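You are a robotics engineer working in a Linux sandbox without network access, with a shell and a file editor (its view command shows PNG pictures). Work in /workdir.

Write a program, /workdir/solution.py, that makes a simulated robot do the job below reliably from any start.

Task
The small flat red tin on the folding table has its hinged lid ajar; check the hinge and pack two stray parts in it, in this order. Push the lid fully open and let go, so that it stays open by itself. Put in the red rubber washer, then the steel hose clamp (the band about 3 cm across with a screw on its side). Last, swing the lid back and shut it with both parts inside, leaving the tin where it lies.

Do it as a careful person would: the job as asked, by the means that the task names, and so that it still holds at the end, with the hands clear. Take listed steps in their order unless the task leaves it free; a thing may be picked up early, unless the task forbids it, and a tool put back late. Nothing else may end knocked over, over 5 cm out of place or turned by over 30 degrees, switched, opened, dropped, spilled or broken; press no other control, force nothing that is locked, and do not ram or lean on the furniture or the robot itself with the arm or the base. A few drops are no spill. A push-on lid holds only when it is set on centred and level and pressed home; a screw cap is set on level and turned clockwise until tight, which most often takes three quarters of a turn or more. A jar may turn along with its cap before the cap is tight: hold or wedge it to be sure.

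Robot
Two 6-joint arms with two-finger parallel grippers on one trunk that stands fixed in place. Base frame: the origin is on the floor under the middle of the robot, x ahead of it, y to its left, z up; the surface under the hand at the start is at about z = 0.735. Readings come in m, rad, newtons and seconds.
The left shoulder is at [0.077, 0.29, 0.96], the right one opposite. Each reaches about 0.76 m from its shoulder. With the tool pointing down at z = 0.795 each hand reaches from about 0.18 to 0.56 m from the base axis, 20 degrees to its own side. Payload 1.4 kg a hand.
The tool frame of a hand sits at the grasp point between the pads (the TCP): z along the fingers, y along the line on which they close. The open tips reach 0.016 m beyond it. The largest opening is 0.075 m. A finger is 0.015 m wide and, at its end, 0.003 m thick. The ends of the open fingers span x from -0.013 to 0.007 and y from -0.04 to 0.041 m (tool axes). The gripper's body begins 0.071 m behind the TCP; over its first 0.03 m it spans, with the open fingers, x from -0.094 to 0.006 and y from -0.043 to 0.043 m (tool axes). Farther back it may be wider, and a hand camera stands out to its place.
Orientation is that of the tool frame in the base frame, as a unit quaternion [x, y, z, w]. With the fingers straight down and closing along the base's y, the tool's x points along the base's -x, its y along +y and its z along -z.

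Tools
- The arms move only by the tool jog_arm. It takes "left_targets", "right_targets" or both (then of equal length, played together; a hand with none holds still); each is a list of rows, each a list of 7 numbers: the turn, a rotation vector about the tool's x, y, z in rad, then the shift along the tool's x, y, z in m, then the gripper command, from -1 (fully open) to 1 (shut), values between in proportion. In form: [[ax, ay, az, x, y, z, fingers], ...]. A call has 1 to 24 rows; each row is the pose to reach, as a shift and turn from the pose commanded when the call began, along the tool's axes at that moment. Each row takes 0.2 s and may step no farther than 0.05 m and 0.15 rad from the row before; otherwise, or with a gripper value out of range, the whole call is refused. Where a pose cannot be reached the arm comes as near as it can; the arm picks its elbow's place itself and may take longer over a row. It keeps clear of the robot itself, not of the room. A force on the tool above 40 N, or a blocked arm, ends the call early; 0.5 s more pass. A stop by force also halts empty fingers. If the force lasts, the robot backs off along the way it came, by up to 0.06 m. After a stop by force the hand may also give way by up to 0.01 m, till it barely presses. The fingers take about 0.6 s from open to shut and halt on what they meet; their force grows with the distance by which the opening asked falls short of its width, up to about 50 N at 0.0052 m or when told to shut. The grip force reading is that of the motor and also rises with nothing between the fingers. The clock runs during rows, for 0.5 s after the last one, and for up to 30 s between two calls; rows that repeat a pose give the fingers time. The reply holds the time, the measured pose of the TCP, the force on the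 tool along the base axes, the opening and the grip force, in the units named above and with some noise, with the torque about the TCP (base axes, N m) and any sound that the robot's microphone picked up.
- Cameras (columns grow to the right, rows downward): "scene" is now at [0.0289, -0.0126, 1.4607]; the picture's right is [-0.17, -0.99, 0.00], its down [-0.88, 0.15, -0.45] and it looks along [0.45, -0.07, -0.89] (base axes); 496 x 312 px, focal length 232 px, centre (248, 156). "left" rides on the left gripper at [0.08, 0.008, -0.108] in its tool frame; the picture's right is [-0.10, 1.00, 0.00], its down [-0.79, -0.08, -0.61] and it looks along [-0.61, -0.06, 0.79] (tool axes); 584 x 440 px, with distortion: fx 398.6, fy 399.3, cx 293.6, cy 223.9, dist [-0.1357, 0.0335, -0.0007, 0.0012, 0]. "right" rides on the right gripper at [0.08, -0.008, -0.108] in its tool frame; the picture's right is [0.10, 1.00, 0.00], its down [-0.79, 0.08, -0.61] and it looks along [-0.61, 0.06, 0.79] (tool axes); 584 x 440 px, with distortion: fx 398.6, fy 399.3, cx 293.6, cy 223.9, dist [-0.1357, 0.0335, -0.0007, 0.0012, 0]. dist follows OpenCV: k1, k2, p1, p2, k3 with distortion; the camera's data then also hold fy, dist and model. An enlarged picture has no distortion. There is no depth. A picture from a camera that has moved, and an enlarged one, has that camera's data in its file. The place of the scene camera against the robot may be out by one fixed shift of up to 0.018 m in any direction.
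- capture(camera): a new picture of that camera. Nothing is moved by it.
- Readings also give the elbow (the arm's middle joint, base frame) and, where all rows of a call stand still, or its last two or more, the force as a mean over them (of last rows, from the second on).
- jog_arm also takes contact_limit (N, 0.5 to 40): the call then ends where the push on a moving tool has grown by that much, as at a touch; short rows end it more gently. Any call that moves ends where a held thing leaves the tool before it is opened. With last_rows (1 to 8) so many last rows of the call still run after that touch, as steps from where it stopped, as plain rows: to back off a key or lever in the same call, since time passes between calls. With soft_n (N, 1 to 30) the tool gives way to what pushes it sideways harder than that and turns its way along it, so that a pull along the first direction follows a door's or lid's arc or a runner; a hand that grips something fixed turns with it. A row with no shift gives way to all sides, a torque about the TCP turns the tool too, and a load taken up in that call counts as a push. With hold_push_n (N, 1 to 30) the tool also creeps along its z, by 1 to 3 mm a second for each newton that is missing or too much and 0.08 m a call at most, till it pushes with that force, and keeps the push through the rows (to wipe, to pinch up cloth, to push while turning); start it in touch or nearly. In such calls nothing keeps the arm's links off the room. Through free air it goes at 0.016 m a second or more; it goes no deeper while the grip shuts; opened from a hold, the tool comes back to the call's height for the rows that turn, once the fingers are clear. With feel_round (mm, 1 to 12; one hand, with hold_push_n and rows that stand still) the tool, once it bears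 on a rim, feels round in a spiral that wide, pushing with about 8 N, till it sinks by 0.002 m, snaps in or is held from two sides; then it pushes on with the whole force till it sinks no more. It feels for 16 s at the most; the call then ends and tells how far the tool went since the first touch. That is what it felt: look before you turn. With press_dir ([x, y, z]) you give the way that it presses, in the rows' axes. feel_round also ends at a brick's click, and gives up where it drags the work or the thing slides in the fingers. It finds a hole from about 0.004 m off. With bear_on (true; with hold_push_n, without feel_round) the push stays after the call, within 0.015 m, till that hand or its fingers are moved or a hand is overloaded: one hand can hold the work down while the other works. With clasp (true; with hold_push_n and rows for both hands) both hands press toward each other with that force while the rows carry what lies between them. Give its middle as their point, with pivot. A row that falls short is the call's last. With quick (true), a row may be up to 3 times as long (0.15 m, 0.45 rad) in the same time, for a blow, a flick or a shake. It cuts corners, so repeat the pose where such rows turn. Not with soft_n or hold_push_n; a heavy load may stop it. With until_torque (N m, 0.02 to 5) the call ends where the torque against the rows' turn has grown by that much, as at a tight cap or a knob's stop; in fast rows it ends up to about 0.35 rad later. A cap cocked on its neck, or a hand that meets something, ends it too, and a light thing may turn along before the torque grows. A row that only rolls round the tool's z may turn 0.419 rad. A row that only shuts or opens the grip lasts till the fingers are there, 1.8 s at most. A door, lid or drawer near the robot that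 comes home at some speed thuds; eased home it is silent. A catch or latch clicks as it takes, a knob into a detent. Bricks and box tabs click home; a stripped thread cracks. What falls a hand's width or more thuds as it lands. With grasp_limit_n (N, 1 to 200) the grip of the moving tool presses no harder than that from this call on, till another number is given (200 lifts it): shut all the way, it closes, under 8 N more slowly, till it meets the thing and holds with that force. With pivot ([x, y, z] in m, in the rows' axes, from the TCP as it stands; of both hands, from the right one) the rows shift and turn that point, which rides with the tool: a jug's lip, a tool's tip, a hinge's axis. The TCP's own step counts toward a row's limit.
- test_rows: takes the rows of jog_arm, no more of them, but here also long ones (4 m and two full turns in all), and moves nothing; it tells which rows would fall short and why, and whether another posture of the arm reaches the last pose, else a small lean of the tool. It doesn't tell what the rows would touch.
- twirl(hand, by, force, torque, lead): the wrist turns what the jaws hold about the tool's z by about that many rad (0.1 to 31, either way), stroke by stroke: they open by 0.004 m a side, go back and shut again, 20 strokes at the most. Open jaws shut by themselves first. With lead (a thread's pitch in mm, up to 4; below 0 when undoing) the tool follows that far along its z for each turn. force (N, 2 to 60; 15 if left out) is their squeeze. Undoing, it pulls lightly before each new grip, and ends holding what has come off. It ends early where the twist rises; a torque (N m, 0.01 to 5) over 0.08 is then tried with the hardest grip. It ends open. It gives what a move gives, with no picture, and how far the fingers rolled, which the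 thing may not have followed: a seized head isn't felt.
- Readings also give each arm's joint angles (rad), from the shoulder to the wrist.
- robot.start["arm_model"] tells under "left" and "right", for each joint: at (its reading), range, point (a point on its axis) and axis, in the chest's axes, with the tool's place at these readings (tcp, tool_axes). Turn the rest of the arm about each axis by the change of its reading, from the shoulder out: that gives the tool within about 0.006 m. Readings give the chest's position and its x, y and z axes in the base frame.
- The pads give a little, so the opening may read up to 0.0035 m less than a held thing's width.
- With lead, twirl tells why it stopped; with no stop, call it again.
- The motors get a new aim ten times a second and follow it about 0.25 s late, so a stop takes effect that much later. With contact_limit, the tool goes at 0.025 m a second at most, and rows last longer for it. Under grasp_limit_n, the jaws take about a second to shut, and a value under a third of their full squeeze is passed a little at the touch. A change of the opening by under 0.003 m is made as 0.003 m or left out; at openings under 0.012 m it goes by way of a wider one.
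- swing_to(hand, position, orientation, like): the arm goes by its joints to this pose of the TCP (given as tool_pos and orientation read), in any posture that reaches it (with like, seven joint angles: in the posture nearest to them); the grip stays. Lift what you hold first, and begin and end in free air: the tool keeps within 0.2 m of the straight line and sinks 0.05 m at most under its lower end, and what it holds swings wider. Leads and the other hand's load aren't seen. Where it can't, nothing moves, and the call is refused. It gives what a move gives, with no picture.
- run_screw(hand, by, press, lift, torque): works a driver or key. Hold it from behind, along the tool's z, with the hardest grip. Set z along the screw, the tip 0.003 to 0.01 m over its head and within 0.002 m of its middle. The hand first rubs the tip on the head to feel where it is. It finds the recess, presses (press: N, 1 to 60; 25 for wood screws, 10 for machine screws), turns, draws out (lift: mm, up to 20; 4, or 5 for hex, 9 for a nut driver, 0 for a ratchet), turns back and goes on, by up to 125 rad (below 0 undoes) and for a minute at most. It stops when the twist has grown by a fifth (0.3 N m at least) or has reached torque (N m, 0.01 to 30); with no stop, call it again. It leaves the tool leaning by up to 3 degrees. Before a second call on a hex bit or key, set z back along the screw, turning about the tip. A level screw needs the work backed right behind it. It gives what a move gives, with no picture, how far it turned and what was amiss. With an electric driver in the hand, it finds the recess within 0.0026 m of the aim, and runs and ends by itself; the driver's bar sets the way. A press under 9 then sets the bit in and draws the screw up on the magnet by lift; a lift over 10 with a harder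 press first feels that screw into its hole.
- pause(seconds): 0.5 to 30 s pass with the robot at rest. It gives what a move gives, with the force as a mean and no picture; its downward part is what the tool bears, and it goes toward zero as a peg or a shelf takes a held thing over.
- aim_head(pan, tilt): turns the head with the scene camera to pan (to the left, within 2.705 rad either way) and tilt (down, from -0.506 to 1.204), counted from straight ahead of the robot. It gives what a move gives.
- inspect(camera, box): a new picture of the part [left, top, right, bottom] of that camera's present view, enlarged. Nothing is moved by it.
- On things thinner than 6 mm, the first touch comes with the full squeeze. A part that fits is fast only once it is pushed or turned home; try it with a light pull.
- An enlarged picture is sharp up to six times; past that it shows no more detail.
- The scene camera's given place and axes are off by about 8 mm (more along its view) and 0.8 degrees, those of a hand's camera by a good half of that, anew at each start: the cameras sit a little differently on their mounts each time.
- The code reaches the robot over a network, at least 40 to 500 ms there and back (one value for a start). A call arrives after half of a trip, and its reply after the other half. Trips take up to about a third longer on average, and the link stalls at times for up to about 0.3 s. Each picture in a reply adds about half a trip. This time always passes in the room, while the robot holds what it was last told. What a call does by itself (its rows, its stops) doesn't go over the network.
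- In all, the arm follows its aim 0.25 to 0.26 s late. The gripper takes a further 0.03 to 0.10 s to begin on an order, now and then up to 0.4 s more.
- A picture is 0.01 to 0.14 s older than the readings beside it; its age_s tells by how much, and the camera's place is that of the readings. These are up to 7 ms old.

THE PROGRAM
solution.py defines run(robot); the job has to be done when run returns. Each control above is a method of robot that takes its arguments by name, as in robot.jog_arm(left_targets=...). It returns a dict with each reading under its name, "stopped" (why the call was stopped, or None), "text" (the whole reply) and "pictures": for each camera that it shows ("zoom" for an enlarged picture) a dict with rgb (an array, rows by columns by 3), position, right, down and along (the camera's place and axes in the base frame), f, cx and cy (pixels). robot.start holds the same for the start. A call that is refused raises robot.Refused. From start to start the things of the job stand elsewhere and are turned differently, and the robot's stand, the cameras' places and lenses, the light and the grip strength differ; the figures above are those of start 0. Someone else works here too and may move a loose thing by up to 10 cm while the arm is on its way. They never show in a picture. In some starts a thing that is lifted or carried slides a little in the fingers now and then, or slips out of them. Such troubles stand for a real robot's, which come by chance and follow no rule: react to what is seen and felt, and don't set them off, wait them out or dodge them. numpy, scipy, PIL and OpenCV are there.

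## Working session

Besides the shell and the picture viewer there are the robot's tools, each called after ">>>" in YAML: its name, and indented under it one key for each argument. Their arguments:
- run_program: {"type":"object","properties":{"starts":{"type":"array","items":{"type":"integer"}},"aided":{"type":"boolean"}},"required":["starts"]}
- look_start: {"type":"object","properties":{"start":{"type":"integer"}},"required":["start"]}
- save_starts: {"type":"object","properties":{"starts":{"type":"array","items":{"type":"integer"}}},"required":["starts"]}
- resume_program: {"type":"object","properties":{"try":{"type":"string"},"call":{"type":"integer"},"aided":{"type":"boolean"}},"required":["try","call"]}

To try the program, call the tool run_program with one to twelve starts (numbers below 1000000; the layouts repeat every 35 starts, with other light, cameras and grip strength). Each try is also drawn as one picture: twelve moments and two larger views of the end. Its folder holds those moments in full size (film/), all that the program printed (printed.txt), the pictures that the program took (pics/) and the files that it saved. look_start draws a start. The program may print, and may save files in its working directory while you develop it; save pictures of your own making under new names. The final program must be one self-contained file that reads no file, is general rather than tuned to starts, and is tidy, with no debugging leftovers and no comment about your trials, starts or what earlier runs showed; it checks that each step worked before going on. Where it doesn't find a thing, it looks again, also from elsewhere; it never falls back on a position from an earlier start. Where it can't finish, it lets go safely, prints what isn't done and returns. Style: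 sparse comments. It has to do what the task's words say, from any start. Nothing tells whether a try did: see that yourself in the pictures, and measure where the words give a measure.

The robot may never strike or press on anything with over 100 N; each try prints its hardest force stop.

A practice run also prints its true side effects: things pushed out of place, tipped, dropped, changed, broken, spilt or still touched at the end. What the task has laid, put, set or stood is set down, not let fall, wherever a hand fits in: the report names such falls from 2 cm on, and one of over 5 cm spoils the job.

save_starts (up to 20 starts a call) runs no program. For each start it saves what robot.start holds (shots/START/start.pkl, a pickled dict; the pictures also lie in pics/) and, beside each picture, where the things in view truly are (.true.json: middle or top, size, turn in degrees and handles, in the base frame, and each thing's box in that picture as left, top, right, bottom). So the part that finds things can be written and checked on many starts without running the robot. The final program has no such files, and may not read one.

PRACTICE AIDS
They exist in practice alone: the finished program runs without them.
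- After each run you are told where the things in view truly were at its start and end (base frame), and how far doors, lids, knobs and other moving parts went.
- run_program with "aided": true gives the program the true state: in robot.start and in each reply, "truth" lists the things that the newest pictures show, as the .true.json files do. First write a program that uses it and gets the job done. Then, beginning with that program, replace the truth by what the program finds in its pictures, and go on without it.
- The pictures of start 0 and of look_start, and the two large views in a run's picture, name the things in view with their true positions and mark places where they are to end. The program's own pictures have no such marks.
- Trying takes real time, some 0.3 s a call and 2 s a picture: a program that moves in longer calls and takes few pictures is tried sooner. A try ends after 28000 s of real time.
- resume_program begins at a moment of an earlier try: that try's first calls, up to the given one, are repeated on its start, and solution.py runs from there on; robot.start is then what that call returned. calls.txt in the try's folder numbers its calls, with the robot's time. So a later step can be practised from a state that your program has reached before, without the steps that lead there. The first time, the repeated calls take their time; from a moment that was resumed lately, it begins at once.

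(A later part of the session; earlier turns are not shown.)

>>> run_program:
  starts: [1000,1001,1002,1003,1004,1005,1006,1007,1008,1009,1010,1011]

```text
start 1000: the program ran to its end; ended at 324 s after 162 calls; force stops 0; side effects: none; picture: runs/037_start1000/film.png
truly, at the start (base frame, m): red tin lid middle [0.375, -0.05, 0.781], turned to 44.7 degrees (shut 0.0, open 130.0); new washer middle [0.378, 0.034, 0.738], turned 119.0 degrees; hose clamp tin middle [0.376, -0.038, 0.744], turned 177.0 degrees; hose clamp middle [0.271, 0.017, 0.739], turned -120.0 degrees; rubber eraser block middle [0.365, -0.166, 0.747], turned -10.0 degrees; rubber stopper middle [0.363, -0.199, 0.746], turned 0.0 degrees; square key middle [0.386, -0.184, 0.742], turned -101.0 degrees; dark nut middle [0.398, -0.183, 0.741], turned 0.0 degrees; steel coupler middle [0.402, -0.202, 0.744], turned 0.0 degrees; brass slug middle [0.414, -0.185, 0.741], turned 0.0 degrees; flux brush middle [0.427, -0.145, 0.741], turned 3.0 degrees; carpenter pencil middle [0.429, -0.175, 0.741], turned -18.0 degrees; rubber washer middle [0.43, -0.2, 0.74], turned 0.0 degrees; large socket middle [0.449, -0.201, 0.748], turned 0.0 degrees; pocket screwdriver middle [0.433, -0.307, 0.744], turned -4.0 degrees; yellow pencil middle [0.512, -0.141, 0.744], turned -177.0 degrees
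truly, at the end (base frame, m): red tin lid middle [0.375, -0.039, 0.755], turned to -0.0 degrees (shut 0.0, open 130.0); new washer middle [0.399, -0.044, 0.742], turned 104.0 degrees; hose clamp tin middle [0.375, -0.039, 0.744], turned 177.0 degrees; hose clamp middle [0.352, -0.044, 0.743], turned -120.0 degrees; left tool box latch middle [0.307, -0.485, 0.924], turned to 84.0 degrees (shut 0.0, open 100.0); screw packet middle [0.419, -0.454, 0.825], turned 4.0 degrees; parts dish middle [0.422, -0.465, 0.83], turned 1.0 degrees; cotter pin middle [0.439, -0.48, 0.822], turned 13.0 degrees; green cap middle [0.374, -0.319, 0.744], turned 0.0 degrees; bagged brass nuts middle [0.428, -0.522, 0.825], turned 1.0 degrees; pocket screwdriver middle [0.433, -0.307, 0.744], turned -4.0 degrees; rubber stopper middle [0.363, -0.199, 0.746], turned 0.0 degrees; steel spacer middle [0.447, -0.325, 0.741], turned 0.0 degrees; steel ferrule middle [0.445, -0.296, 0.742], turned 0.0 degrees; steel coupler middle [0.402, -0.202, 0.744], turned 0.0 degrees; rivet sachet middle [0.537, -0.475, 0.845], turned -98.0 degrees
truly, parts that move: red tin lid turns from 0 (shut) to 130 (open) degrees: 44.7 at the start, -0 to 130 on the way, -0 at the end; left tool box latch turns from 0 (shut) to 100 (open) degrees: 84 at the start, 84 to 84 on the way, 84 at the end; large roller wheel turns from 0 (shut) to 360 (open) degrees: 0.7 at the start, 0.7 to 0.7 on the way, 0.7 at the end
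Done: both parts are in the tin and its lid is shut.

start 1001: the program ran to its end; ended at 317 s after 156 calls; force stops 0; side effects: none; picture: runs/037_start1001/film.png
truly, at the start (base frame, m): red tin lid middle [0.386, -0.005, 0.781], turned to 44.7 degrees (shut 0.0, open 130.0); new washer middle [0.289, -0.021, 0.738], turned 118.0 degrees; hose clamp tin middle [0.385, 0.007, 0.744], turned -177.0 degrees; hose clamp middle [0.43, 0.173, 0.739], turned -48.0 degrees; flapper chain middle [0.465, 0.088, 0.738], turned -90.0 degrees; toilet flapper middle [0.538, 0.09, 0.754], turned -23.0 degrees; bagged supply tube middle [0.545, 0.259, 0.745], turned -2.0 degrees; rubber eraser block middle [0.365, -0.166, 0.747], turned -10.0 degrees; large roller wheel middle [0.553, 0.044, 0.747], turned to 0.7 degrees (shut 0.0, open 360.0); rubber stopper middle [0.363, -0.199, 0.746], turned 0.0 degrees; square key middle [0.386, -0.184, 0.742], turned -101.0 degrees; dark nut middle [0.398, -0.183, 0.741], turned 0.0 degrees; flux brush middle [0.427, -0.145, 0.741], turned 3.0 degrees; steel coupler middle [0.402, -0.202, 0.744], turned 0.0 degrees; brass slug middle [0.414, -0.185, 0.741], turned 0.0 degrees; carpenter pencil middle [0.429, -0.175, 0.741], turned -18.0 degrees
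truly, at the end (base frame, m): red tin lid middle [0.385, 0.007, 0.755], turned to -0.0 degrees (shut 0.0, open 130.0); new washer middle [0.362, 0.004, 0.742], turned 107.0 degrees; hose clamp tin middle [0.385, 0.007, 0.744], turned -177.0 degrees; hose clamp middle [0.409, 0.014, 0.743], turned -97.0 degrees; left tool box latch middle [0.307, -0.484, 0.924], turned to 84.0 degrees (shut 0.0, open 100.0); screw packet middle [0.419, -0.454, 0.825], turned 4.0 degrees; parts dish middle [0.422, -0.465, 0.83], turned 1.0 degrees; cotter pin middle [0.439, -0.48, 0.822], turned 13.0 degrees; bright nut middle [0.362, -0.339, 0.741], turned 0.0 degrees; green cap middle [0.374, -0.319, 0.744], turned 0.0 degrees; bagged brass nuts middle [0.428, -0.522, 0.825], turned 1.0 degrees; pocket screwdriver middle [0.433, -0.307, 0.744], turned -4.0 degrees; rubber stopper middle [0.363, -0.199, 0.746], turned 0.0 degrees; steel spacer middle [0.447, -0.325, 0.741], turned 0.0 degrees; steel ferrule middle [0.445, -0.296, 0.742], turned 0.0 degrees; steel coupler middle [0.402, -0.202, 0.744], turned 0.0 degrees
truly, parts that move: red tin lid turns from 0 (shut) to 130 (open) degrees: 44.7 at the start, -0 to 130 on the way, -0 at the end; large roller wheel turns from 0 (shut) to 360 (open) degrees: 0.7 at the start, 0.7 to 0.7 on the way, 0.7 at the end; left tool box latch turns from 0 (shut) to 100 (open) degrees: 84 at the start, 84 to 84 on the way, 84 at the end
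Done: both parts are in the tin and its lid is shut.

start 1002: the program ran to its end; ended at 392 s after 174 calls; force stops 0; side effects: none; picture: runs/037_start1002/film.png
truly, at the start (base frame, m): red tin lid middle [0.401, -0.047, 0.781], turned to 44.7 degrees (shut 0.0, open 130.0); new washer middle [0.375, 0.164, 0.738], turned -54.0 degrees; hose clamp tin middle [0.403, -0.035, 0.744], turned 170.0 degrees; hose clamp middle [0.367, 0.052, 0.739], turned 161.0 degrees; left tool box latch middle [0.307, -0.485, 0.924], turned to 84.0 degrees (shut 0.0, open 100.0); parts dish middle [0.422, -0.465, 0.83], turned 1.0 degrees; bagged brass nuts middle [0.428, -0.522, 0.825], turned 1.0 degrees; bagged slip washers middle [0.422, -0.581, 0.826], turned 6.0 degrees; fittings box middle [0.42, -0.55, 0.775], turned 0.0 degrees; sealant can cap middle [0.53, -0.577, 0.908], turned 0.0 degrees; green cap middle [0.374, -0.319, 0.744], turned 0.0 degrees; rivet sachet middle [0.537, -0.475, 0.845], turned -98.0 degrees; putty tub lid middle [0.538, -0.471, 0.841], turned 0.0 degrees; tool box middle [0.477, -0.633, 0.834], turned -90.0 degrees; pocket screwdriver middle [0.433, -0.307, 0.744], turned -4.0 degrees; flapper chain middle [0.465, 0.088, 0.738], turned -90.0 degrees
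truly, at the end (base frame, m): red tin lid middle [0.403, -0.035, 0.755], turned to -0.0 degrees (shut 0.0, open 130.0); new washer middle [0.38, -0.033, 0.742], turned -46.0 degrees; hose clamp tin middle [0.403, -0.035, 0.744], turned 170.0 degrees; hose clamp middle [0.424, -0.04, 0.743], turned 117.0 degrees; left tool box latch middle [0.307, -0.485, 0.924], turned to 84.0 degrees (shut 0.0, open 100.0); screw packet middle [0.419, -0.454, 0.825], turned 4.0 degrees; parts dish middle [0.422, -0.465, 0.83], turned 1.0 degrees; cotter pin middle [0.439, -0.48, 0.822], turned 13.0 degrees; green cap middle [0.374, -0.319, 0.744], turned 0.0 degrees; bagged brass nuts middle [0.428, -0.522, 0.825], turned 1.0 degrees; pocket screwdriver middle [0.433, -0.307, 0.744], turned -4.0 degrees; rubber stopper middle [0.363, -0.199, 0.746], turned 0.0 degrees; steel spacer middle [0.447, -0.325, 0.741], turned 0.0 degrees; steel ferrule middle [0.445, -0.296, 0.742], turned 0.0 degrees; rivet sachet middle [0.537, -0.475, 0.845], turned -98.0 degrees; steel coupler middle [0.402, -0.202, 0.744], turned 0.0 degrees
truly, parts that move: red tin lid turns from 0 (shut) to 130 (open) degrees: 44.7 at the start, -0 to 130 on the way, -0 at the end; left tool box latch turns from 0 (shut) to 100 (open) degrees: 84 at the start, 84 to 84 on the way, 84 at the end; large roller wheel turns from 0 (shut) to 360 (open) degrees: 0.7 at the start, 0.7 to 0.7 on the way, 0.7 at the end
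Backing off: the washer is not where it was
Done: both parts are in the tin and its lid is shut.

start 1003: the program ran to its end; ended at 327 s after 170 calls; force stops 0; side effects: none; picture: runs/037_start1003/film.png
truly, at the start (base frame, m): red tin lid middle [0.415, -0.082, 0.781], turned to 44.7 degrees (shut 0.0, open 130.0); new washer middle [0.311, 0.122, 0.738], turned 8.0 degrees; hose clamp tin middle [0.411, -0.071, 0.744], turned -158.0 degrees; hose clamp middle [0.406, 0.045, 0.739], turned 161.0 degrees; rubber eraser block middle [0.415, -0.216, 0.747], turned -10.0 degrees; rubber stopper middle [0.413, -0.249, 0.746], turned 0.0 degrees; square key middle [0.436, -0.234, 0.742], turned -101.0 degrees; dark nut middle [0.448, -0.233, 0.741], turned 0.0 degrees; steel coupler middle [0.452, -0.252, 0.744], turned 0.0 degrees; brass slug middle [0.464, -0.235, 0.741], turned 0.0 degrees; flux brush middle [0.477, -0.195, 0.741], turned 3.0 degrees; carpenter pencil middle [0.479, -0.225, 0.741], turned -18.0 degrees; rubber washer middle [0.48, -0.25, 0.74], turned 0.0 degrees; large socket middle [0.499, -0.251, 0.748], turned 0.0 degrees; green cap middle [0.424, -0.369, 0.744], turned 0.0 degrees; pocket screwdriver middle [0.483, -0.357, 0.744], turned -4.0 degrees
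truly, at the end (base frame, m): red tin lid middle [0.413, -0.072, 0.755], turned to -0.0 degrees (shut 0.0, open 130.0); new washer middle [0.439, -0.066, 0.742], turned -21.0 degrees; hose clamp tin middle [0.413, -0.072, 0.744], turned -158.0 degrees; hose clamp middle [0.385, -0.068, 0.743], turned 117.0 degrees; left tool box latch middle [0.357, -0.535, 0.924], turned to 84.0 degrees (shut 0.0, open 100.0); green cap middle [0.424, -0.369, 0.744], turned 0.0 degrees; rubber stopper middle [0.413, -0.249, 0.746], turned 0.0 degrees; parts dish middle [0.472, -0.515, 0.83], turned 1.0 degrees; rubber eraser block middle [0.415, -0.216, 0.747], turned -10.0 degrees; pocket screwdriver middle [0.483, -0.357, 0.744], turned -4.0 degrees; steel coupler middle [0.452, -0.252, 0.744], turned 0.0 degrees; square key middle [0.436, -0.234, 0.742], turned -101.0 degrees; dark nut middle [0.448, -0.233, 0.741], turned 0.0 degrees; brass slug middle [0.464, -0.235, 0.741], turned 0.0 degrees; steel ferrule middle [0.495, -0.346, 0.742], turned 0.0 degrees; rubber washer middle [0.48, -0.25, 0.74], turned 0.0 degrees
truly, parts that move: red tin lid turns from 0 (shut) to 130 (open) degrees: 44.7 at the start, -0 to 130 on the way, -0 at the end; left tool box latch turns from 0 (shut) to 100 (open) degrees: 84 at the start, 84 to 84 on the way, 84 at the end; large roller wheel turns from 0 (shut) to 360 (open) degrees: 0.7 at the start, 0.7 to 0.7 on the way, 0.7 at the end
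Done: both parts are in the tin and its lid is shut.

start 1004: the program ran to its end; ended at 418 s after 173 calls; force stops 0; side effects: none; picture: runs/037_start1004/film.png
truly, at the start (base frame, m): red tin lid middle [0.376, -0.022, 0.781], turned to 45.0 degrees (shut 0.0, open 130.0); new washer middle [0.29, 0.217, 0.738], turned 129.0 degrees; hose clamp tin middle [0.375, -0.034, 0.744], turned -5.0 degrees; hose clamp middle [0.452, 0.222, 0.739], turned 3.0 degrees; rubber eraser block middle [0.365, -0.116, 0.747], turned -10.0 degrees; rubber stopper middle [0.363, -0.149, 0.746], turned 0.0 degrees; square key middle [0.386, -0.134, 0.742], turned -101.0 degrees; dark nut middle [0.398, -0.133, 0.741], turned 0.0 degrees; steel coupler middle [0.402, -0.152, 0.744], turned 0.0 degrees; brass slug middle [0.414, -0.135, 0.741], turned 0.0 degrees; flux brush middle [0.427, -0.095, 0.741], turned 3.0 degrees; carpenter pencil middle [0.429, -0.125, 0.741], turned -18.0 degrees; rubber washer middle [0.43, -0.15, 0.74], turned 0.0 degrees; large socket middle [0.449, -0.151, 0.748], turned 0.0 degrees; green cap middle [0.374, -0.269, 0.744], turned 0.0 degrees; pocket screwdriver middle [0.433, -0.257, 0.744], turned -4.0 degrees
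truly, at the end (base frame, m): red tin lid middle [0.375, -0.034, 0.755], turned to -0.0 degrees (shut 0.0, open 130.0); hose clamp tin middle [0.375, -0.034, 0.744], turned -4.0 degrees; left tool box latch middle [0.307, -0.434, 0.924], turned to 84.0 degrees (shut 0.0, open 100.0); screw packet middle [0.419, -0.404, 0.825], turned 4.0 degrees; parts dish middle [0.422, -0.415, 0.83], turned 1.0 degrees; cotter pin middle [0.439, -0.43, 0.822], turned 13.0 degrees; bagged brass nuts middle [0.428, -0.472, 0.825], turned 1.0 degrees; torch tip box middle [0.423, -0.407, 0.778], turned 0.0 degrees; green cap middle [0.374, -0.269, 0.744], turned 0.0 degrees; bagged slip washers middle [0.422, -0.531, 0.826], turned 6.0 degrees; rivet sachet middle [0.537, -0.425, 0.845], turned -98.0 degrees; putty tub lid middle [0.538, -0.421, 0.841], turned 0.0 degrees; pocket screwdriver middle [0.433, -0.257, 0.744], turned -4.0 degrees; sealant can cap middle [0.53, -0.526, 0.908], turned 0.0 degrees; fittings box middle [0.42, -0.5, 0.775], turned 0.0 degrees; steel spacer middle [0.447, -0.275, 0.741], turned 0.0 degrees
truly, parts that move: red tin lid turns from 0 (shut) to 130 (open) degrees: 45 at the start, -0 to 130 on the way, -0 at the end; left tool box latch turns from 0 (shut) to 100 (open) degrees: 84 at the start, 84 to 84 on the way, 84 at the end; large roller wheel turns from 0 (shut) to 360 (open) degrees: 0.7 at the start, 0.7 to 0.7 on the way, 0.7 at the end
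Backing off: the washer is not where it was
Done: both parts are in the tin and its lid is shut.

start 1005: the program ran to its end; ended at 315 s after 164 calls; force stops 0; side effects: none; picture: runs/037_start1005/film.png
truly, at the start (base frame, m): red tin lid middle [0.393, -0.037, 0.781], turned to 44.7 degrees (shut 0.0, open 130.0); new washer middle [0.399, 0.099, 0.738], turned 94.0 degrees; hose clamp tin middle [0.397, -0.026, 0.744], turned 158.0 degrees; hose clamp middle [0.499, -0.028, 0.739], turned 113.0 degrees; rubber eraser block middle [0.415, -0.166, 0.747], turned -10.0 degrees; rubber stopper middle [0.413, -0.199, 0.746], turned 0.0 degrees; square key middle [0.436, -0.184, 0.742], turned -101.0 degrees; steel coupler middle [0.452, -0.202, 0.744], turned 0.0 degrees; dark nut middle [0.448, -0.183, 0.741], turned 0.0 degrees; brass slug middle [0.464, -0.185, 0.741], turned 0.0 degrees; carpenter pencil middle [0.479, -0.175, 0.741], turned -18.0 degrees; flux brush middle [0.477, -0.145, 0.741], turned 3.0 degrees; rubber washer middle [0.48, -0.2, 0.74], turned 0.0 degrees; large socket middle [0.499, -0.201, 0.748], turned 0.0 degrees; green cap middle [0.424, -0.319, 0.744], turned 0.0 degrees; pocket screwdriver middle [0.483, -0.307, 0.744], turned -4.0 degrees
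truly, at the end (base frame, m): red tin lid middle [0.397, -0.027, 0.755], turned to -0.0 degrees (shut 0.0, open 130.0); new washer middle [0.372, -0.017, 0.742], turned 75.0 degrees; hose clamp tin middle [0.397, -0.027, 0.744], turned 158.0 degrees; hose clamp middle [0.417, -0.034, 0.743], turned 95.0 degrees; left tool box latch middle [0.357, -0.485, 0.924], turned to 84.0 degrees (shut 0.0, open 100.0); parts dish middle [0.472, -0.465, 0.83], turned 1.0 degrees; green cap middle [0.424, -0.319, 0.744], turned 0.0 degrees; bagged brass nuts middle [0.478, -0.522, 0.825], turned 1.0 degrees; pocket screwdriver middle [0.483, -0.307, 0.744], turned -4.0 degrees; rubber stopper middle [0.413, -0.199, 0.746], turned 0.0 degrees; steel spacer middle [0.497, -0.325, 0.741], turned 0.0 degrees; steel ferrule middle [0.495, -0.296, 0.742], turned 0.0 degrees; steel coupler middle [0.452, -0.202, 0.744], turned 0.0 degrees; rubber eraser block middle [0.415, -0.166, 0.747], turned -10.0 degrees; square key middle [0.436, -0.184, 0.742], turned -101.0 degrees; dark nut middle [0.448, -0.183, 0.741], turned 0.0 degrees
truly, parts that move: red tin lid turns from 0 (shut) to 130 (open) degrees: 44.7 at the start, -0 to 130 on the way, -0 at the end; left tool box latch turns from 0 (shut) to 100 (open) degrees: 84 at the start, 84 to 84 on the way, 84 at the end; large roller wheel turns from 0 (shut) to 360 (open) degrees: 0.7 at the start, 0.7 to 0.7 on the way, 0.7 at the end
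Done: both parts are in the tin and its lid is shut.

start 1006: the program ran to its end; ended at 383 s after 172 calls; force stops 0; side effects: none; picture: runs/037_start1006/film.png
truly, at the start (base frame, m): red tin lid middle [0.376, -0.123, 0.781], turned to 45.0 degrees (shut 0.0, open 130.0); new washer middle [0.355, 0.113, 0.738], turned -166.0 degrees; hose clamp tin middle [0.375, -0.134, 0.744], turned -5.0 degrees; hose clamp middle [0.295, -0.002, 0.739], turned 109.0 degrees; rubber stopper middle [0.363, -0.249, 0.746], turned 0.0 degrees; rubber eraser block middle [0.365, -0.216, 0.747], turned -10.0 degrees; square key middle [0.386, -0.234, 0.742], turned -101.0 degrees; steel coupler middle [0.402, -0.252, 0.744], turned 0.0 degrees; dark nut middle [0.398, -0.233, 0.741], turned 0.0 degrees; brass slug middle [0.414, -0.235, 0.741], turned 0.0 degrees; flapper chain middle [0.465, 0.038, 0.738], turned -90.0 degrees; carpenter pencil middle [0.429, -0.225, 0.741], turned -18.0 degrees; rubber washer middle [0.43, -0.25, 0.74], turned 0.0 degrees; large socket middle [0.449, -0.251, 0.748], turned 0.0 degrees; flux brush middle [0.427, -0.195, 0.741], turned 3.0 degrees; green cap middle [0.374, -0.369, 0.744], turned 0.0 degrees
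truly, at the end (base frame, m): red tin lid middle [0.376, -0.133, 0.755], turned to -0.0 degrees (shut 0.0, open 130.0); hose clamp tin middle [0.376, -0.133, 0.744], turned -5.0 degrees; left tool box latch middle [0.307, -0.535, 0.924], turned to 84.0 degrees (shut 0.0, open 100.0); green cap middle [0.374, -0.369, 0.744], turned 0.0 degrees; parts dish middle [0.422, -0.515, 0.83], turned 1.0 degrees; rubber stopper middle [0.363, -0.249, 0.746], turned 0.0 degrees; pocket screwdriver middle [0.433, -0.357, 0.744], turned -4.0 degrees; steel coupler middle [0.402, -0.252, 0.744], turned 0.0 degrees; rubber eraser block middle [0.365, -0.216, 0.747], turned -10.0 degrees; cotter pin middle [0.439, -0.53, 0.822], turned 13.0 degrees; square key middle [0.386, -0.234, 0.742], turned -101.0 degrees; steel ferrule middle [0.445, -0.346, 0.742], turned 0.0 degrees; dark nut middle [0.398, -0.233, 0.741], turned 0.0 degrees; steel spacer middle [0.447, -0.375, 0.741], turned 0.0 degrees; brass slug middle [0.414, -0.235, 0.741], turned 0.0 degrees; rubber washer middle [0.43, -0.25, 0.74], turned 0.0 degrees
truly, parts that move: red tin lid turns from 0 (shut) to 130 (open) degrees: 45 at the start, -0 to 130 on the way, -0 at the end; left tool box latch turns from 0 (shut) to 100 (open) degrees: 84 at the start, 84 to 84 on the way, 84 at the end; large roller wheel turns from 0 (shut) to 360 (open) degrees: 0.7 at the start, 0.7 to 0.7 on the way, 0.7 at the end
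Done: both parts are in the tin and its lid is shut.

start 1007: the program ran to its end; ended at 345 s after 163 calls; force stops 0; side effects: none; picture: runs/037_start1007/film.png
truly, at the start (base frame, m): red tin lid middle [0.421, -0.011, 0.781], turned to 44.7 degrees (shut 0.0, open 130.0); new washer middle [0.472, 0.152, 0.738], turned 155.0 degrees; hose clamp tin middle [0.415, -0.021, 0.744], turned -31.0 degrees; hose clamp middle [0.552, -0.025, 0.739], turned 137.0 degrees; rubber eraser block middle [0.465, -0.166, 0.747], turned -10.0 degrees; rubber stopper middle [0.463, -0.199, 0.746], turned 0.0 degrees; square key middle [0.486, -0.184, 0.742], turned -101.0 degrees; dark nut middle [0.498, -0.183, 0.741], turned 0.0 degrees; steel coupler middle [0.502, -0.202, 0.744], turned 0.0 degrees; brass slug middle [0.514, -0.185, 0.741], turned 0.0 degrees; flux brush middle [0.527, -0.145, 0.741], turned 3.0 degrees; carpenter pencil middle [0.529, -0.175, 0.741], turned -18.0 degrees; rubber washer middle [0.53, -0.2, 0.74], turned 0.0 degrees; large socket middle [0.549, -0.201, 0.748], turned 0.0 degrees; green cap middle [0.474, -0.319, 0.744], turned 0.0 degrees; pocket screwdriver middle [0.533, -0.307, 0.744], turned -4.0 degrees
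truly, at the end (base frame, m): red tin lid middle [0.415, -0.019, 0.755], turned to -0.0 degrees (shut 0.0, open 130.0); new washer middle [0.395, -0.005, 0.742], turned 135.0 degrees; hose clamp tin middle [0.415, -0.019, 0.744], turned -32.0 degrees; left tool box latch middle [0.407, -0.485, 0.924], turned to 84.0 degrees (shut 0.0, open 100.0); parts dish middle [0.522, -0.465, 0.83], turned 1.0 degrees; green cap middle [0.474, -0.319, 0.744], turned 0.0 degrees; rubber stopper middle [0.463, -0.199, 0.746], turned 0.0 degrees; pocket screwdriver middle [0.533, -0.307, 0.744], turned -4.0 degrees; bagged brass nuts middle [0.528, -0.522, 0.825], turned 1.0 degrees; rubber eraser block middle [0.465, -0.166, 0.747], turned -10.0 degrees; steel coupler middle [0.502, -0.202, 0.744], turned 0.0 degrees; square key middle [0.486, -0.184, 0.742], turned -101.0 degrees; steel ferrule middle [0.545, -0.296, 0.742], turned 0.0 degrees; dark nut middle [0.498, -0.183, 0.741], turned 0.0 degrees; brass slug middle [0.514, -0.185, 0.741], turned 0.0 degrees; rubber washer middle [0.53, -0.2, 0.74], turned 0.0 degrees
truly, parts that move: red tin lid turns from 0 (shut) to 130 (open) degrees: 44.7 at the start, -0 to 130 on the way, -0 at the end; left tool box latch turns from 0 (shut) to 100 (open) degrees: 84 at the start, 84 to 84 on the way, 84 at the end; large roller wheel turns from 0 (shut) to 360 (open) degrees: 0.7 at the start, 0.7 to 0.7 on the way, 0.7 at the end
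Done: both parts are in the tin and its lid is shut.

start 1008: the program ran to its end; ended at 625 s after 282 calls; force stops 0; side effects: none; picture: runs/037_start1008/film.png
truly, at the start (base frame, m): red tin lid middle [0.374, 0.038, 0.781], turned to 44.7 degrees (shut 0.0, open 130.0); new washer middle [0.471, 0.085, 0.738], turned -65.0 degrees; hose clamp tin middle [0.362, 0.038, 0.744], turned -90.0 degrees; hose clamp middle [0.327, 0.145, 0.739], turned 91.0 degrees; rubber eraser block middle [0.415, -0.166, 0.747], turned -10.0 degrees; flapper chain middle [0.515, 0.088, 0.738], turned -90.0 degrees; rubber stopper middle [0.413, -0.199, 0.746], turned 0.0 degrees; square key middle [0.436, -0.184, 0.742], turned -101.0 degrees; dark nut middle [0.448, -0.183, 0.741], turned 0.0 degrees; steel coupler middle [0.452, -0.202, 0.744], turned 0.0 degrees; brass slug middle [0.464, -0.185, 0.741], turned 0.0 degrees; toilet flapper middle [0.588, 0.09, 0.754], turned -23.0 degrees; carpenter pencil middle [0.479, -0.175, 0.741], turned -18.0 degrees; bagged supply tube middle [0.596, 0.259, 0.745], turned -2.0 degrees; rubber washer middle [0.48, -0.2, 0.74], turned 0.0 degrees; large socket middle [0.499, -0.201, 0.748], turned 0.0 degrees
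truly, at the end (base frame, m): red tin lid middle [0.362, 0.037, 0.755], turned to -0.0 degrees (shut 0.0, open 130.0); new washer middle [0.355, 0.058, 0.742], turned -57.0 degrees; hose clamp tin middle [0.362, 0.037, 0.744], turned -89.0 degrees; hose clamp middle [0.363, 0.015, 0.743], turned 62.0 degrees; left tool box latch middle [0.357, -0.485, 0.924], turned to 84.0 degrees (shut 0.0, open 100.0); parts dish middle [0.472, -0.465, 0.83], turned 1.0 degrees; green cap middle [0.424, -0.319, 0.744], turned 0.0 degrees; cotter pin middle [0.489, -0.48, 0.822], turned 13.0 degrees; bagged brass nuts middle [0.478, -0.522, 0.825], turned 1.0 degrees; pocket screwdriver middle [0.483, -0.307, 0.744], turned -4.0 degrees; rubber stopper middle [0.413, -0.199, 0.746], turned 0.0 degrees; rubber eraser block middle [0.415, -0.166, 0.747], turned -10.0 degrees; steel ferrule middle [0.495, -0.296, 0.742], turned 0.0 degrees; steel spacer middle [0.497, -0.325, 0.741], turned 0.0 degrees; steel coupler middle [0.452, -0.202, 0.744], turned 0.0 degrees; square key middle [0.436, -0.184, 0.742], turned -101.0 degrees
truly, parts that move: red tin lid turns from 0 (shut) to 130 (open) degrees: 44.7 at the start, -0 to 130 on the way, -0 at the end; large roller wheel turns from 0 (shut) to 360 (open) degrees: 0.7 at the start, 0.7 to 0.7 on the way, 0.7 at the end; left tool box latch turns from 0 (shut) to 100 (open) degrees: 84 at the start, 84 to 84 on the way, 84 at the end
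Backing off: the right arm did not reach its posture
Backing off: the right arm did not reach its posture
Backing off: the right arm did not reach its posture
Backing off: the right arm did not reach its posture
Done: both parts are in the tin and its lid is shut.

start 1009: the program ran to its end; ended at 371 s after 159 calls; force stops 0; side effects: none; picture: runs/037_start1009/film.png
truly, at the start (base frame, m): red tin lid middle [0.409, -0.054, 0.781], turned to 44.7 degrees (shut 0.0, open 130.0); new washer middle [0.44, 0.112, 0.738], turned 79.0 degrees; hose clamp tin middle [0.41, -0.066, 0.744], turned 5.0 degrees; rubber eraser block middle [0.415, -0.216, 0.747], turned -10.0 degrees; rubber stopper middle [0.413, -0.249, 0.746], turned 0.0 degrees; square key middle [0.436, -0.234, 0.742], turned -101.0 degrees; dark nut middle [0.448, -0.233, 0.741], turned 0.0 degrees; steel coupler middle [0.452, -0.252, 0.744], turned 0.0 degrees; brass slug middle [0.464, -0.235, 0.741], turned 0.0 degrees; carpenter pencil middle [0.479, -0.225, 0.741], turned -18.0 degrees; flux brush middle [0.477, -0.195, 0.741], turned 3.0 degrees; rubber washer middle [0.48, -0.25, 0.74], turned 0.0 degrees; large socket middle [0.499, -0.251, 0.748], turned 0.0 degrees; green cap middle [0.424, -0.369, 0.744], turned 0.0 degrees; pocket screwdriver middle [0.483, -0.357, 0.744], turned -4.0 degrees; flapper chain middle [0.515, 0.038, 0.738], turned -90.0 degrees
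truly, at the end (base frame, m): red tin lid middle [0.41, -0.065, 0.755], turned to -0.0 degrees (shut 0.0, open 130.0); hose clamp tin middle [0.41, -0.065, 0.744], turned 4.0 degrees; left tool box latch middle [0.357, -0.535, 0.924], turned to 84.0 degrees (shut 0.0, open 100.0); green cap middle [0.424, -0.369, 0.744], turned 0.0 degrees; rubber stopper middle [0.413, -0.249, 0.746], turned 0.0 degrees; parts dish middle [0.472, -0.515, 0.83], turned 1.0 degrees; rubber eraser block middle [0.415, -0.216, 0.747], turned -10.0 degrees; pocket screwdriver middle [0.483, -0.357, 0.744], turned -4.0 degrees; steel coupler middle [0.452, -0.252, 0.744], turned 0.0 degrees; square key middle [0.436, -0.234, 0.742], turned -101.0 degrees; dark nut middle [0.448, -0.233, 0.741], turned 0.0 degrees; brass slug middle [0.464, -0.235, 0.741], turned 0.0 degrees; steel ferrule middle [0.495, -0.346, 0.742], turned 0.0 degrees; steel spacer middle [0.497, -0.375, 0.741], turned 0.0 degrees; rubber washer middle [0.48, -0.25, 0.74], turned 0.0 degrees; large socket middle [0.499, -0.251, 0.748], turned 0.0 degrees
truly, parts that move: red tin lid turns from 0 (shut) to 130 (open) degrees: 44.7 at the start, -0 to 130 on the way, -0 at the end; left tool box latch turns from 0 (shut) to 100 (open) degrees: 84 at the start, 84 to 84 on the way, 84 at the end; large roller wheel turns from 0 (shut) to 360 (open) degrees: 0.7 at the start, 0.7 to 0.7 on the way, 0.7 at the end
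Done: both parts are in the tin and its lid is shut.

start 1010: the program ran to its end; ended at 382 s after 179 calls; force stops 0; side effects: none; picture: runs/037_start1010/film.png
truly, at the start (base frame, m): red tin lid middle [0.416, -0.016, 0.781], turned to 44.7 degrees (shut 0.0, open 130.0); new washer middle [0.365, 0.208, 0.738], turned 40.0 degrees; hose clamp tin middle [0.426, -0.022, 0.744], turned 58.0 degrees; hose clamp middle [0.548, 0.173, 0.739], turned -170.0 degrees; rubber eraser block middle [0.465, -0.166, 0.747], turned -10.0 degrees; rubber stopper middle [0.463, -0.199, 0.746], turned 0.0 degrees; square key middle [0.486, -0.184, 0.742], turned -101.0 degrees; dark nut middle [0.498, -0.183, 0.741], turned 0.0 degrees; steel coupler middle [0.502, -0.202, 0.744], turned 0.0 degrees; brass slug middle [0.514, -0.185, 0.741], turned 0.0 degrees; flux brush middle [0.527, -0.145, 0.741], turned 3.0 degrees; carpenter pencil middle [0.529, -0.175, 0.741], turned -18.0 degrees; rubber washer middle [0.53, -0.2, 0.74], turned 0.0 degrees; large socket middle [0.549, -0.201, 0.748], turned 0.0 degrees; green cap middle [0.474, -0.319, 0.744], turned 0.0 degrees; pocket screwdriver middle [0.533, -0.307, 0.744], turned -4.0 degrees
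truly, at the end (base frame, m): red tin lid middle [0.425, -0.022, 0.755], turned to -0.0 degrees (shut 0.0, open 130.0); new washer middle [0.437, -0.002, 0.742], turned 16.0 degrees; hose clamp tin middle [0.425, -0.022, 0.744], turned 58.0 degrees; hose clamp middle [0.405, -0.04, 0.743], turned 156.0 degrees; left tool box latch middle [0.407, -0.484, 0.924], turned to 84.0 degrees (shut 0.0, open 100.0); parts dish middle [0.522, -0.465, 0.83], turned 1.0 degrees; green cap middle [0.474, -0.319, 0.744], turned 0.0 degrees; rubber stopper middle [0.463, -0.199, 0.746], turned 0.0 degrees; pocket screwdriver middle [0.533, -0.307, 0.744], turned -4.0 degrees; bagged brass nuts middle [0.528, -0.522, 0.825], turned 1.0 degrees; rubber eraser block middle [0.465, -0.166, 0.747], turned -10.0 degrees; steel coupler middle [0.502, -0.202, 0.744], turned 0.0 degrees; square key middle [0.486, -0.184, 0.742], turned -101.0 degrees; steel ferrule middle [0.545, -0.296, 0.742], turned 0.0 degrees; steel spacer middle [0.547, -0.325, 0.741], turned 0.0 degrees; dark nut middle [0.498, -0.183, 0.741], turned 0.0 degrees
truly, parts that move: red tin lid turns from 0 (shut) to 130 (open) degrees: 44.7 at the start, -0 to 130 on the way, -0 at the end; large roller wheel turns from 0 (shut) to 360 (open) degrees: 0.7 at the start, 0.7 to 0.7 on the way, 0.7 at the end; left tool box latch turns from 0 (shut) to 100 (open) degrees: 84 at the start, 84 to 84 on the way, 84 at the end
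Done: both parts are in the tin and its lid is shut.

start 1011: the program ran to its end; ended at 413 s after 177 calls; force stops 0; side effects: none; picture: runs/037_start1011/film.png
truly, at the start (base frame, m): red tin lid middle [0.415, 0.015, 0.781], turned to 44.7 degrees (shut 0.0, open 130.0); new washer middle [0.478, 0.236, 0.738], turned -77.0 degrees; hose clamp tin middle [0.423, 0.024, 0.744], turned 138.0 degrees; hose clamp middle [0.433, 0.23, 0.739], turned -42.0 degrees; rubber eraser block middle [0.465, -0.116, 0.747], turned -10.0 degrees; rubber stopper middle [0.463, -0.149, 0.746], turned 0.0 degrees; square key middle [0.486, -0.134, 0.742], turned -101.0 degrees; dark nut middle [0.498, -0.133, 0.741], turned 0.0 degrees; steel coupler middle [0.502, -0.152, 0.744], turned 0.0 degrees; brass slug middle [0.514, -0.135, 0.741], turned 0.0 degrees; flapper chain middle [0.565, 0.138, 0.738], turned -90.0 degrees; carpenter pencil middle [0.529, -0.125, 0.741], turned -18.0 degrees; flux brush middle [0.527, -0.095, 0.741], turned 3.0 degrees; green cap middle [0.474, -0.269, 0.744], turned 0.0 degrees; rubber washer middle [0.53, -0.15, 0.74], turned 0.0 degrees; large socket middle [0.549, -0.151, 0.748], turned 0.0 degrees
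truly, at the end (base frame, m): red tin lid middle [0.422, 0.023, 0.755], turned to -0.0 degrees (shut 0.0, open 130.0); new washer middle [0.401, 0.039, 0.742], turned -86.0 degrees; hose clamp tin middle [0.422, 0.023, 0.744], turned 138.0 degrees; hose clamp middle [0.444, 0.007, 0.743], turned -124.0 degrees; left tool box latch middle [0.407, -0.435, 0.924], turned to 84.0 degrees (shut 0.0, open 100.0); parts dish middle [0.522, -0.415, 0.83], turned 1.0 degrees; bagged brass nuts middle [0.528, -0.472, 0.825], turned 1.0 degrees; green cap middle [0.474, -0.269, 0.744], turned 0.0 degrees; pocket screwdriver middle [0.533, -0.257, 0.744], turned -4.0 degrees; rubber stopper middle [0.463, -0.149, 0.746], turned 0.0 degrees; fittings box middle [0.52, -0.5, 0.775], turned 0.0 degrees; steel spacer middle [0.547, -0.275, 0.741], turned 0.0 degrees; steel ferrule middle [0.545, -0.246, 0.742], turned 0.0 degrees; rubber eraser block middle [0.465, -0.116, 0.747], turned -10.0 degrees; steel coupler middle [0.502, -0.152, 0.744], turned 0.0 degrees; putty tub lid middle [0.638, -0.421, 0.841], turned 0.0 degrees
truly, parts that move: red tin lid turns from 0 (shut) to 130 (open) degrees: 44.7 at the start, -0 to 130 on the way, -0 at the end; left tool box latch turns from 0 (shut) to 100 (open) degrees: 84 at the start, 84 to 84 on the way, 84 at the end; large roller wheel turns from 0 (shut) to 360 (open) degrees: 0.7 at the start, 0.7 to 0.7 on the way, 0.7 at the end; right tool box latch turns from 0 (shut) to 100 (open) degrees: 84 at the start, 84 to 84 on the way, 84 at the end
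Backing off: the hose clamp is not where it was
Done: both parts are in the tin and its lid is shut.
```

```bash
cd /workdir; md5sum solution.py; wc solution.py; ls runs | tail -30; ls runs/037_start1004 runs/037_start1004/pics | head -120
```

```text
3d5214a86e0f0b2a271a64c1995ce631  solution.py
 1462  9058 74992 solution.py
034_start177
034_start178
034_start179
034_start180
034_start181
035_start168
036_start154
036_start168
036_start176
036_start182
036_start183
036_start184
036_start185
036_start186
036_start187
036_start188
036_start199
036_start201
037_start1000
037_start1001
037_start1002
037_start1003
037_start1004
037_start1005
037_start1006
037_start1007
037_start1008
037_start1009
037_start1010
037_start1011
runs/037_start1004:
calls.txt
film
film.png
pics
printed.txt
solution.py

runs/037_start1004/pics:
000_left.json
000_left.png
000_right.json
000_right.png
000_scene.json
000_scene.png
005_scene.json
005_scene.png
006_zoom.json
006_zoom.png
007_zoom.json
007_zoom.png
010_left.json
010_left.png
012_left.json
012_left.png
015_left.json
015_left.png
017_left.json
017_left.png
020_left.json
020_left.png
023_zoom.json
023_zoom.png
025_right.json
025_right.png
028_right.json
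028_right.png
031_right.json
031_right.png
033_right.json
033_right.png
036_right.json
036_right.png
039_zoom.json
039_zoom.png
040_zoom.json
040_zoom.png
041_zoom.json
041_zoom.png
042_zoom.json
042_zoom.png
043_zoom.json
043_zoom.png
044_zoom.json
044_zoom.png
045_zoom.json
045_zoom.png
051_left.json
051_left.png
060_right.json
060_right.png
061_zoom.json
061_zoom.png
080_zoom.json
080_zoom.png
081_zoom.json
081_zoom.png
082_zoom.json
082_zoom.png
083_zoom.json
083_zoom.png
084_zoom.json
084_zoom.png
085_zoom.json
085_zoom.png
086_zoom.json
086_zoom.png
091_left.json
091_left.png
092_zoom.json
092_zoom.png
095_zoom.json
095_zoom.png
096_zoom.json
096_zoom.png
097_zoom.json
097_zoom.png
098_zoom.json
098_zoom.png
099_zoom.json
099_zoom.png
100_zoom.json
100_zoom.png
106_left.json
106_left.png
107_zoom.json
107_zoom.png
108_left.json
108_left.png
118_left.json
118_left.png
126_zoom.json
126_zoom.png
127_zoom.json
127_zoom.png
128_zoom.json
128_zoom.png
129_zoom.json
129_zoom.png
130_zoom.json
130_zoom.png
131_zoom.json
131_zoom.png
136_left.json
136_left.png
137_zoom.json
137_zoom.png
138_left.json
138_left.png
139_zoom.json
```

```bash
cd /workdir; cat runs/037_start1008/printed.txt; head -80 runs/037_start1008/calls.txt | cut -c1-220
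```

```text
Backing off: the right arm did not reach its posture
Backing off: the right arm did not reach its posture
Backing off: the right arm did not reach its posture
Backing off: the right arm did not reach its posture
Done: both parts are in the tin and its lid is shut.
1 3.6 s jog_arm
2 6.4 s jog_arm
3 7.9 s aim_head
4 8.3 s capture
5 8.7 s inspect
6 9.5 s inspect
7 13.6 s jog_arm
8 13.9 s capture
9 17.5 s jog_arm
10 17.8 s capture
11 23.4 s jog_arm
12 23.7 s capture
13 28.0 s jog_arm
14 28.2 s capture
15 32.4 s jog_arm
16 32.6 s capture
17 37.5 s jog_arm
18 37.8 s inspect
19 42.2 s jog_arm
20 42.5 s capture
21 46.7 s jog_arm
22 47.0 s capture
23 52.8 s jog_arm
24 53.0 s capture
25 57.4 s jog_arm
26 57.7 s capture
27 61.6 s jog_arm
28 66.7 s jog_arm
29 68.0 s jog_arm
30 69.5 s aim_head
31 69.7 s capture
32 70.1 s inspect
33 70.8 s inspect
34 74.9 s jog_arm
35 75.1 s capture
36 79.0 s jog_arm
37 79.2 s capture
38 85.1 s jog_arm
39 85.3 s capture
40 89.6 s jog_arm
41 89.9 s capture
42 94.0 s jog_arm
43 94.2 s capture
44 98.8 s jog_arm
45 99.0 s inspect
46 103.5 s jog_arm
47 103.8 s capture
48 107.7 s jog_arm
49 108.0 s capture
50 113.9 s jog_arm
51 114.1 s capture
52 118.2 s jog_arm
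53 118.6 s capture
54 122.3 s jog_arm
55 127.5 s jog_arm
56 128.8 s aim_head
57 129.0 s capture
58 129.3 s inspect
59 130.0 s inspect
60 134.1 s jog_arm
61 134.3 s capture
62 138.0 s jog_arm
63 138.2 s capture
64 143.9 s jog_arm
65 144.2 s capture
66 148.5 s jog_arm
67 148.8 s capture
68 153.0 s jog_arm
69 153.2 s capture
70 157.7 s jog_arm
71 157.9 s inspect
72 162.4 s jog_arm
73 162.7 s capture
74 166.5 s jog_arm
75 166.8 s capture
76 172.6 s jog_arm
77 172.8 s capture
78 176.8 s jog_arm
79 177.1 s capture
80 180.9 s jog_arm
```

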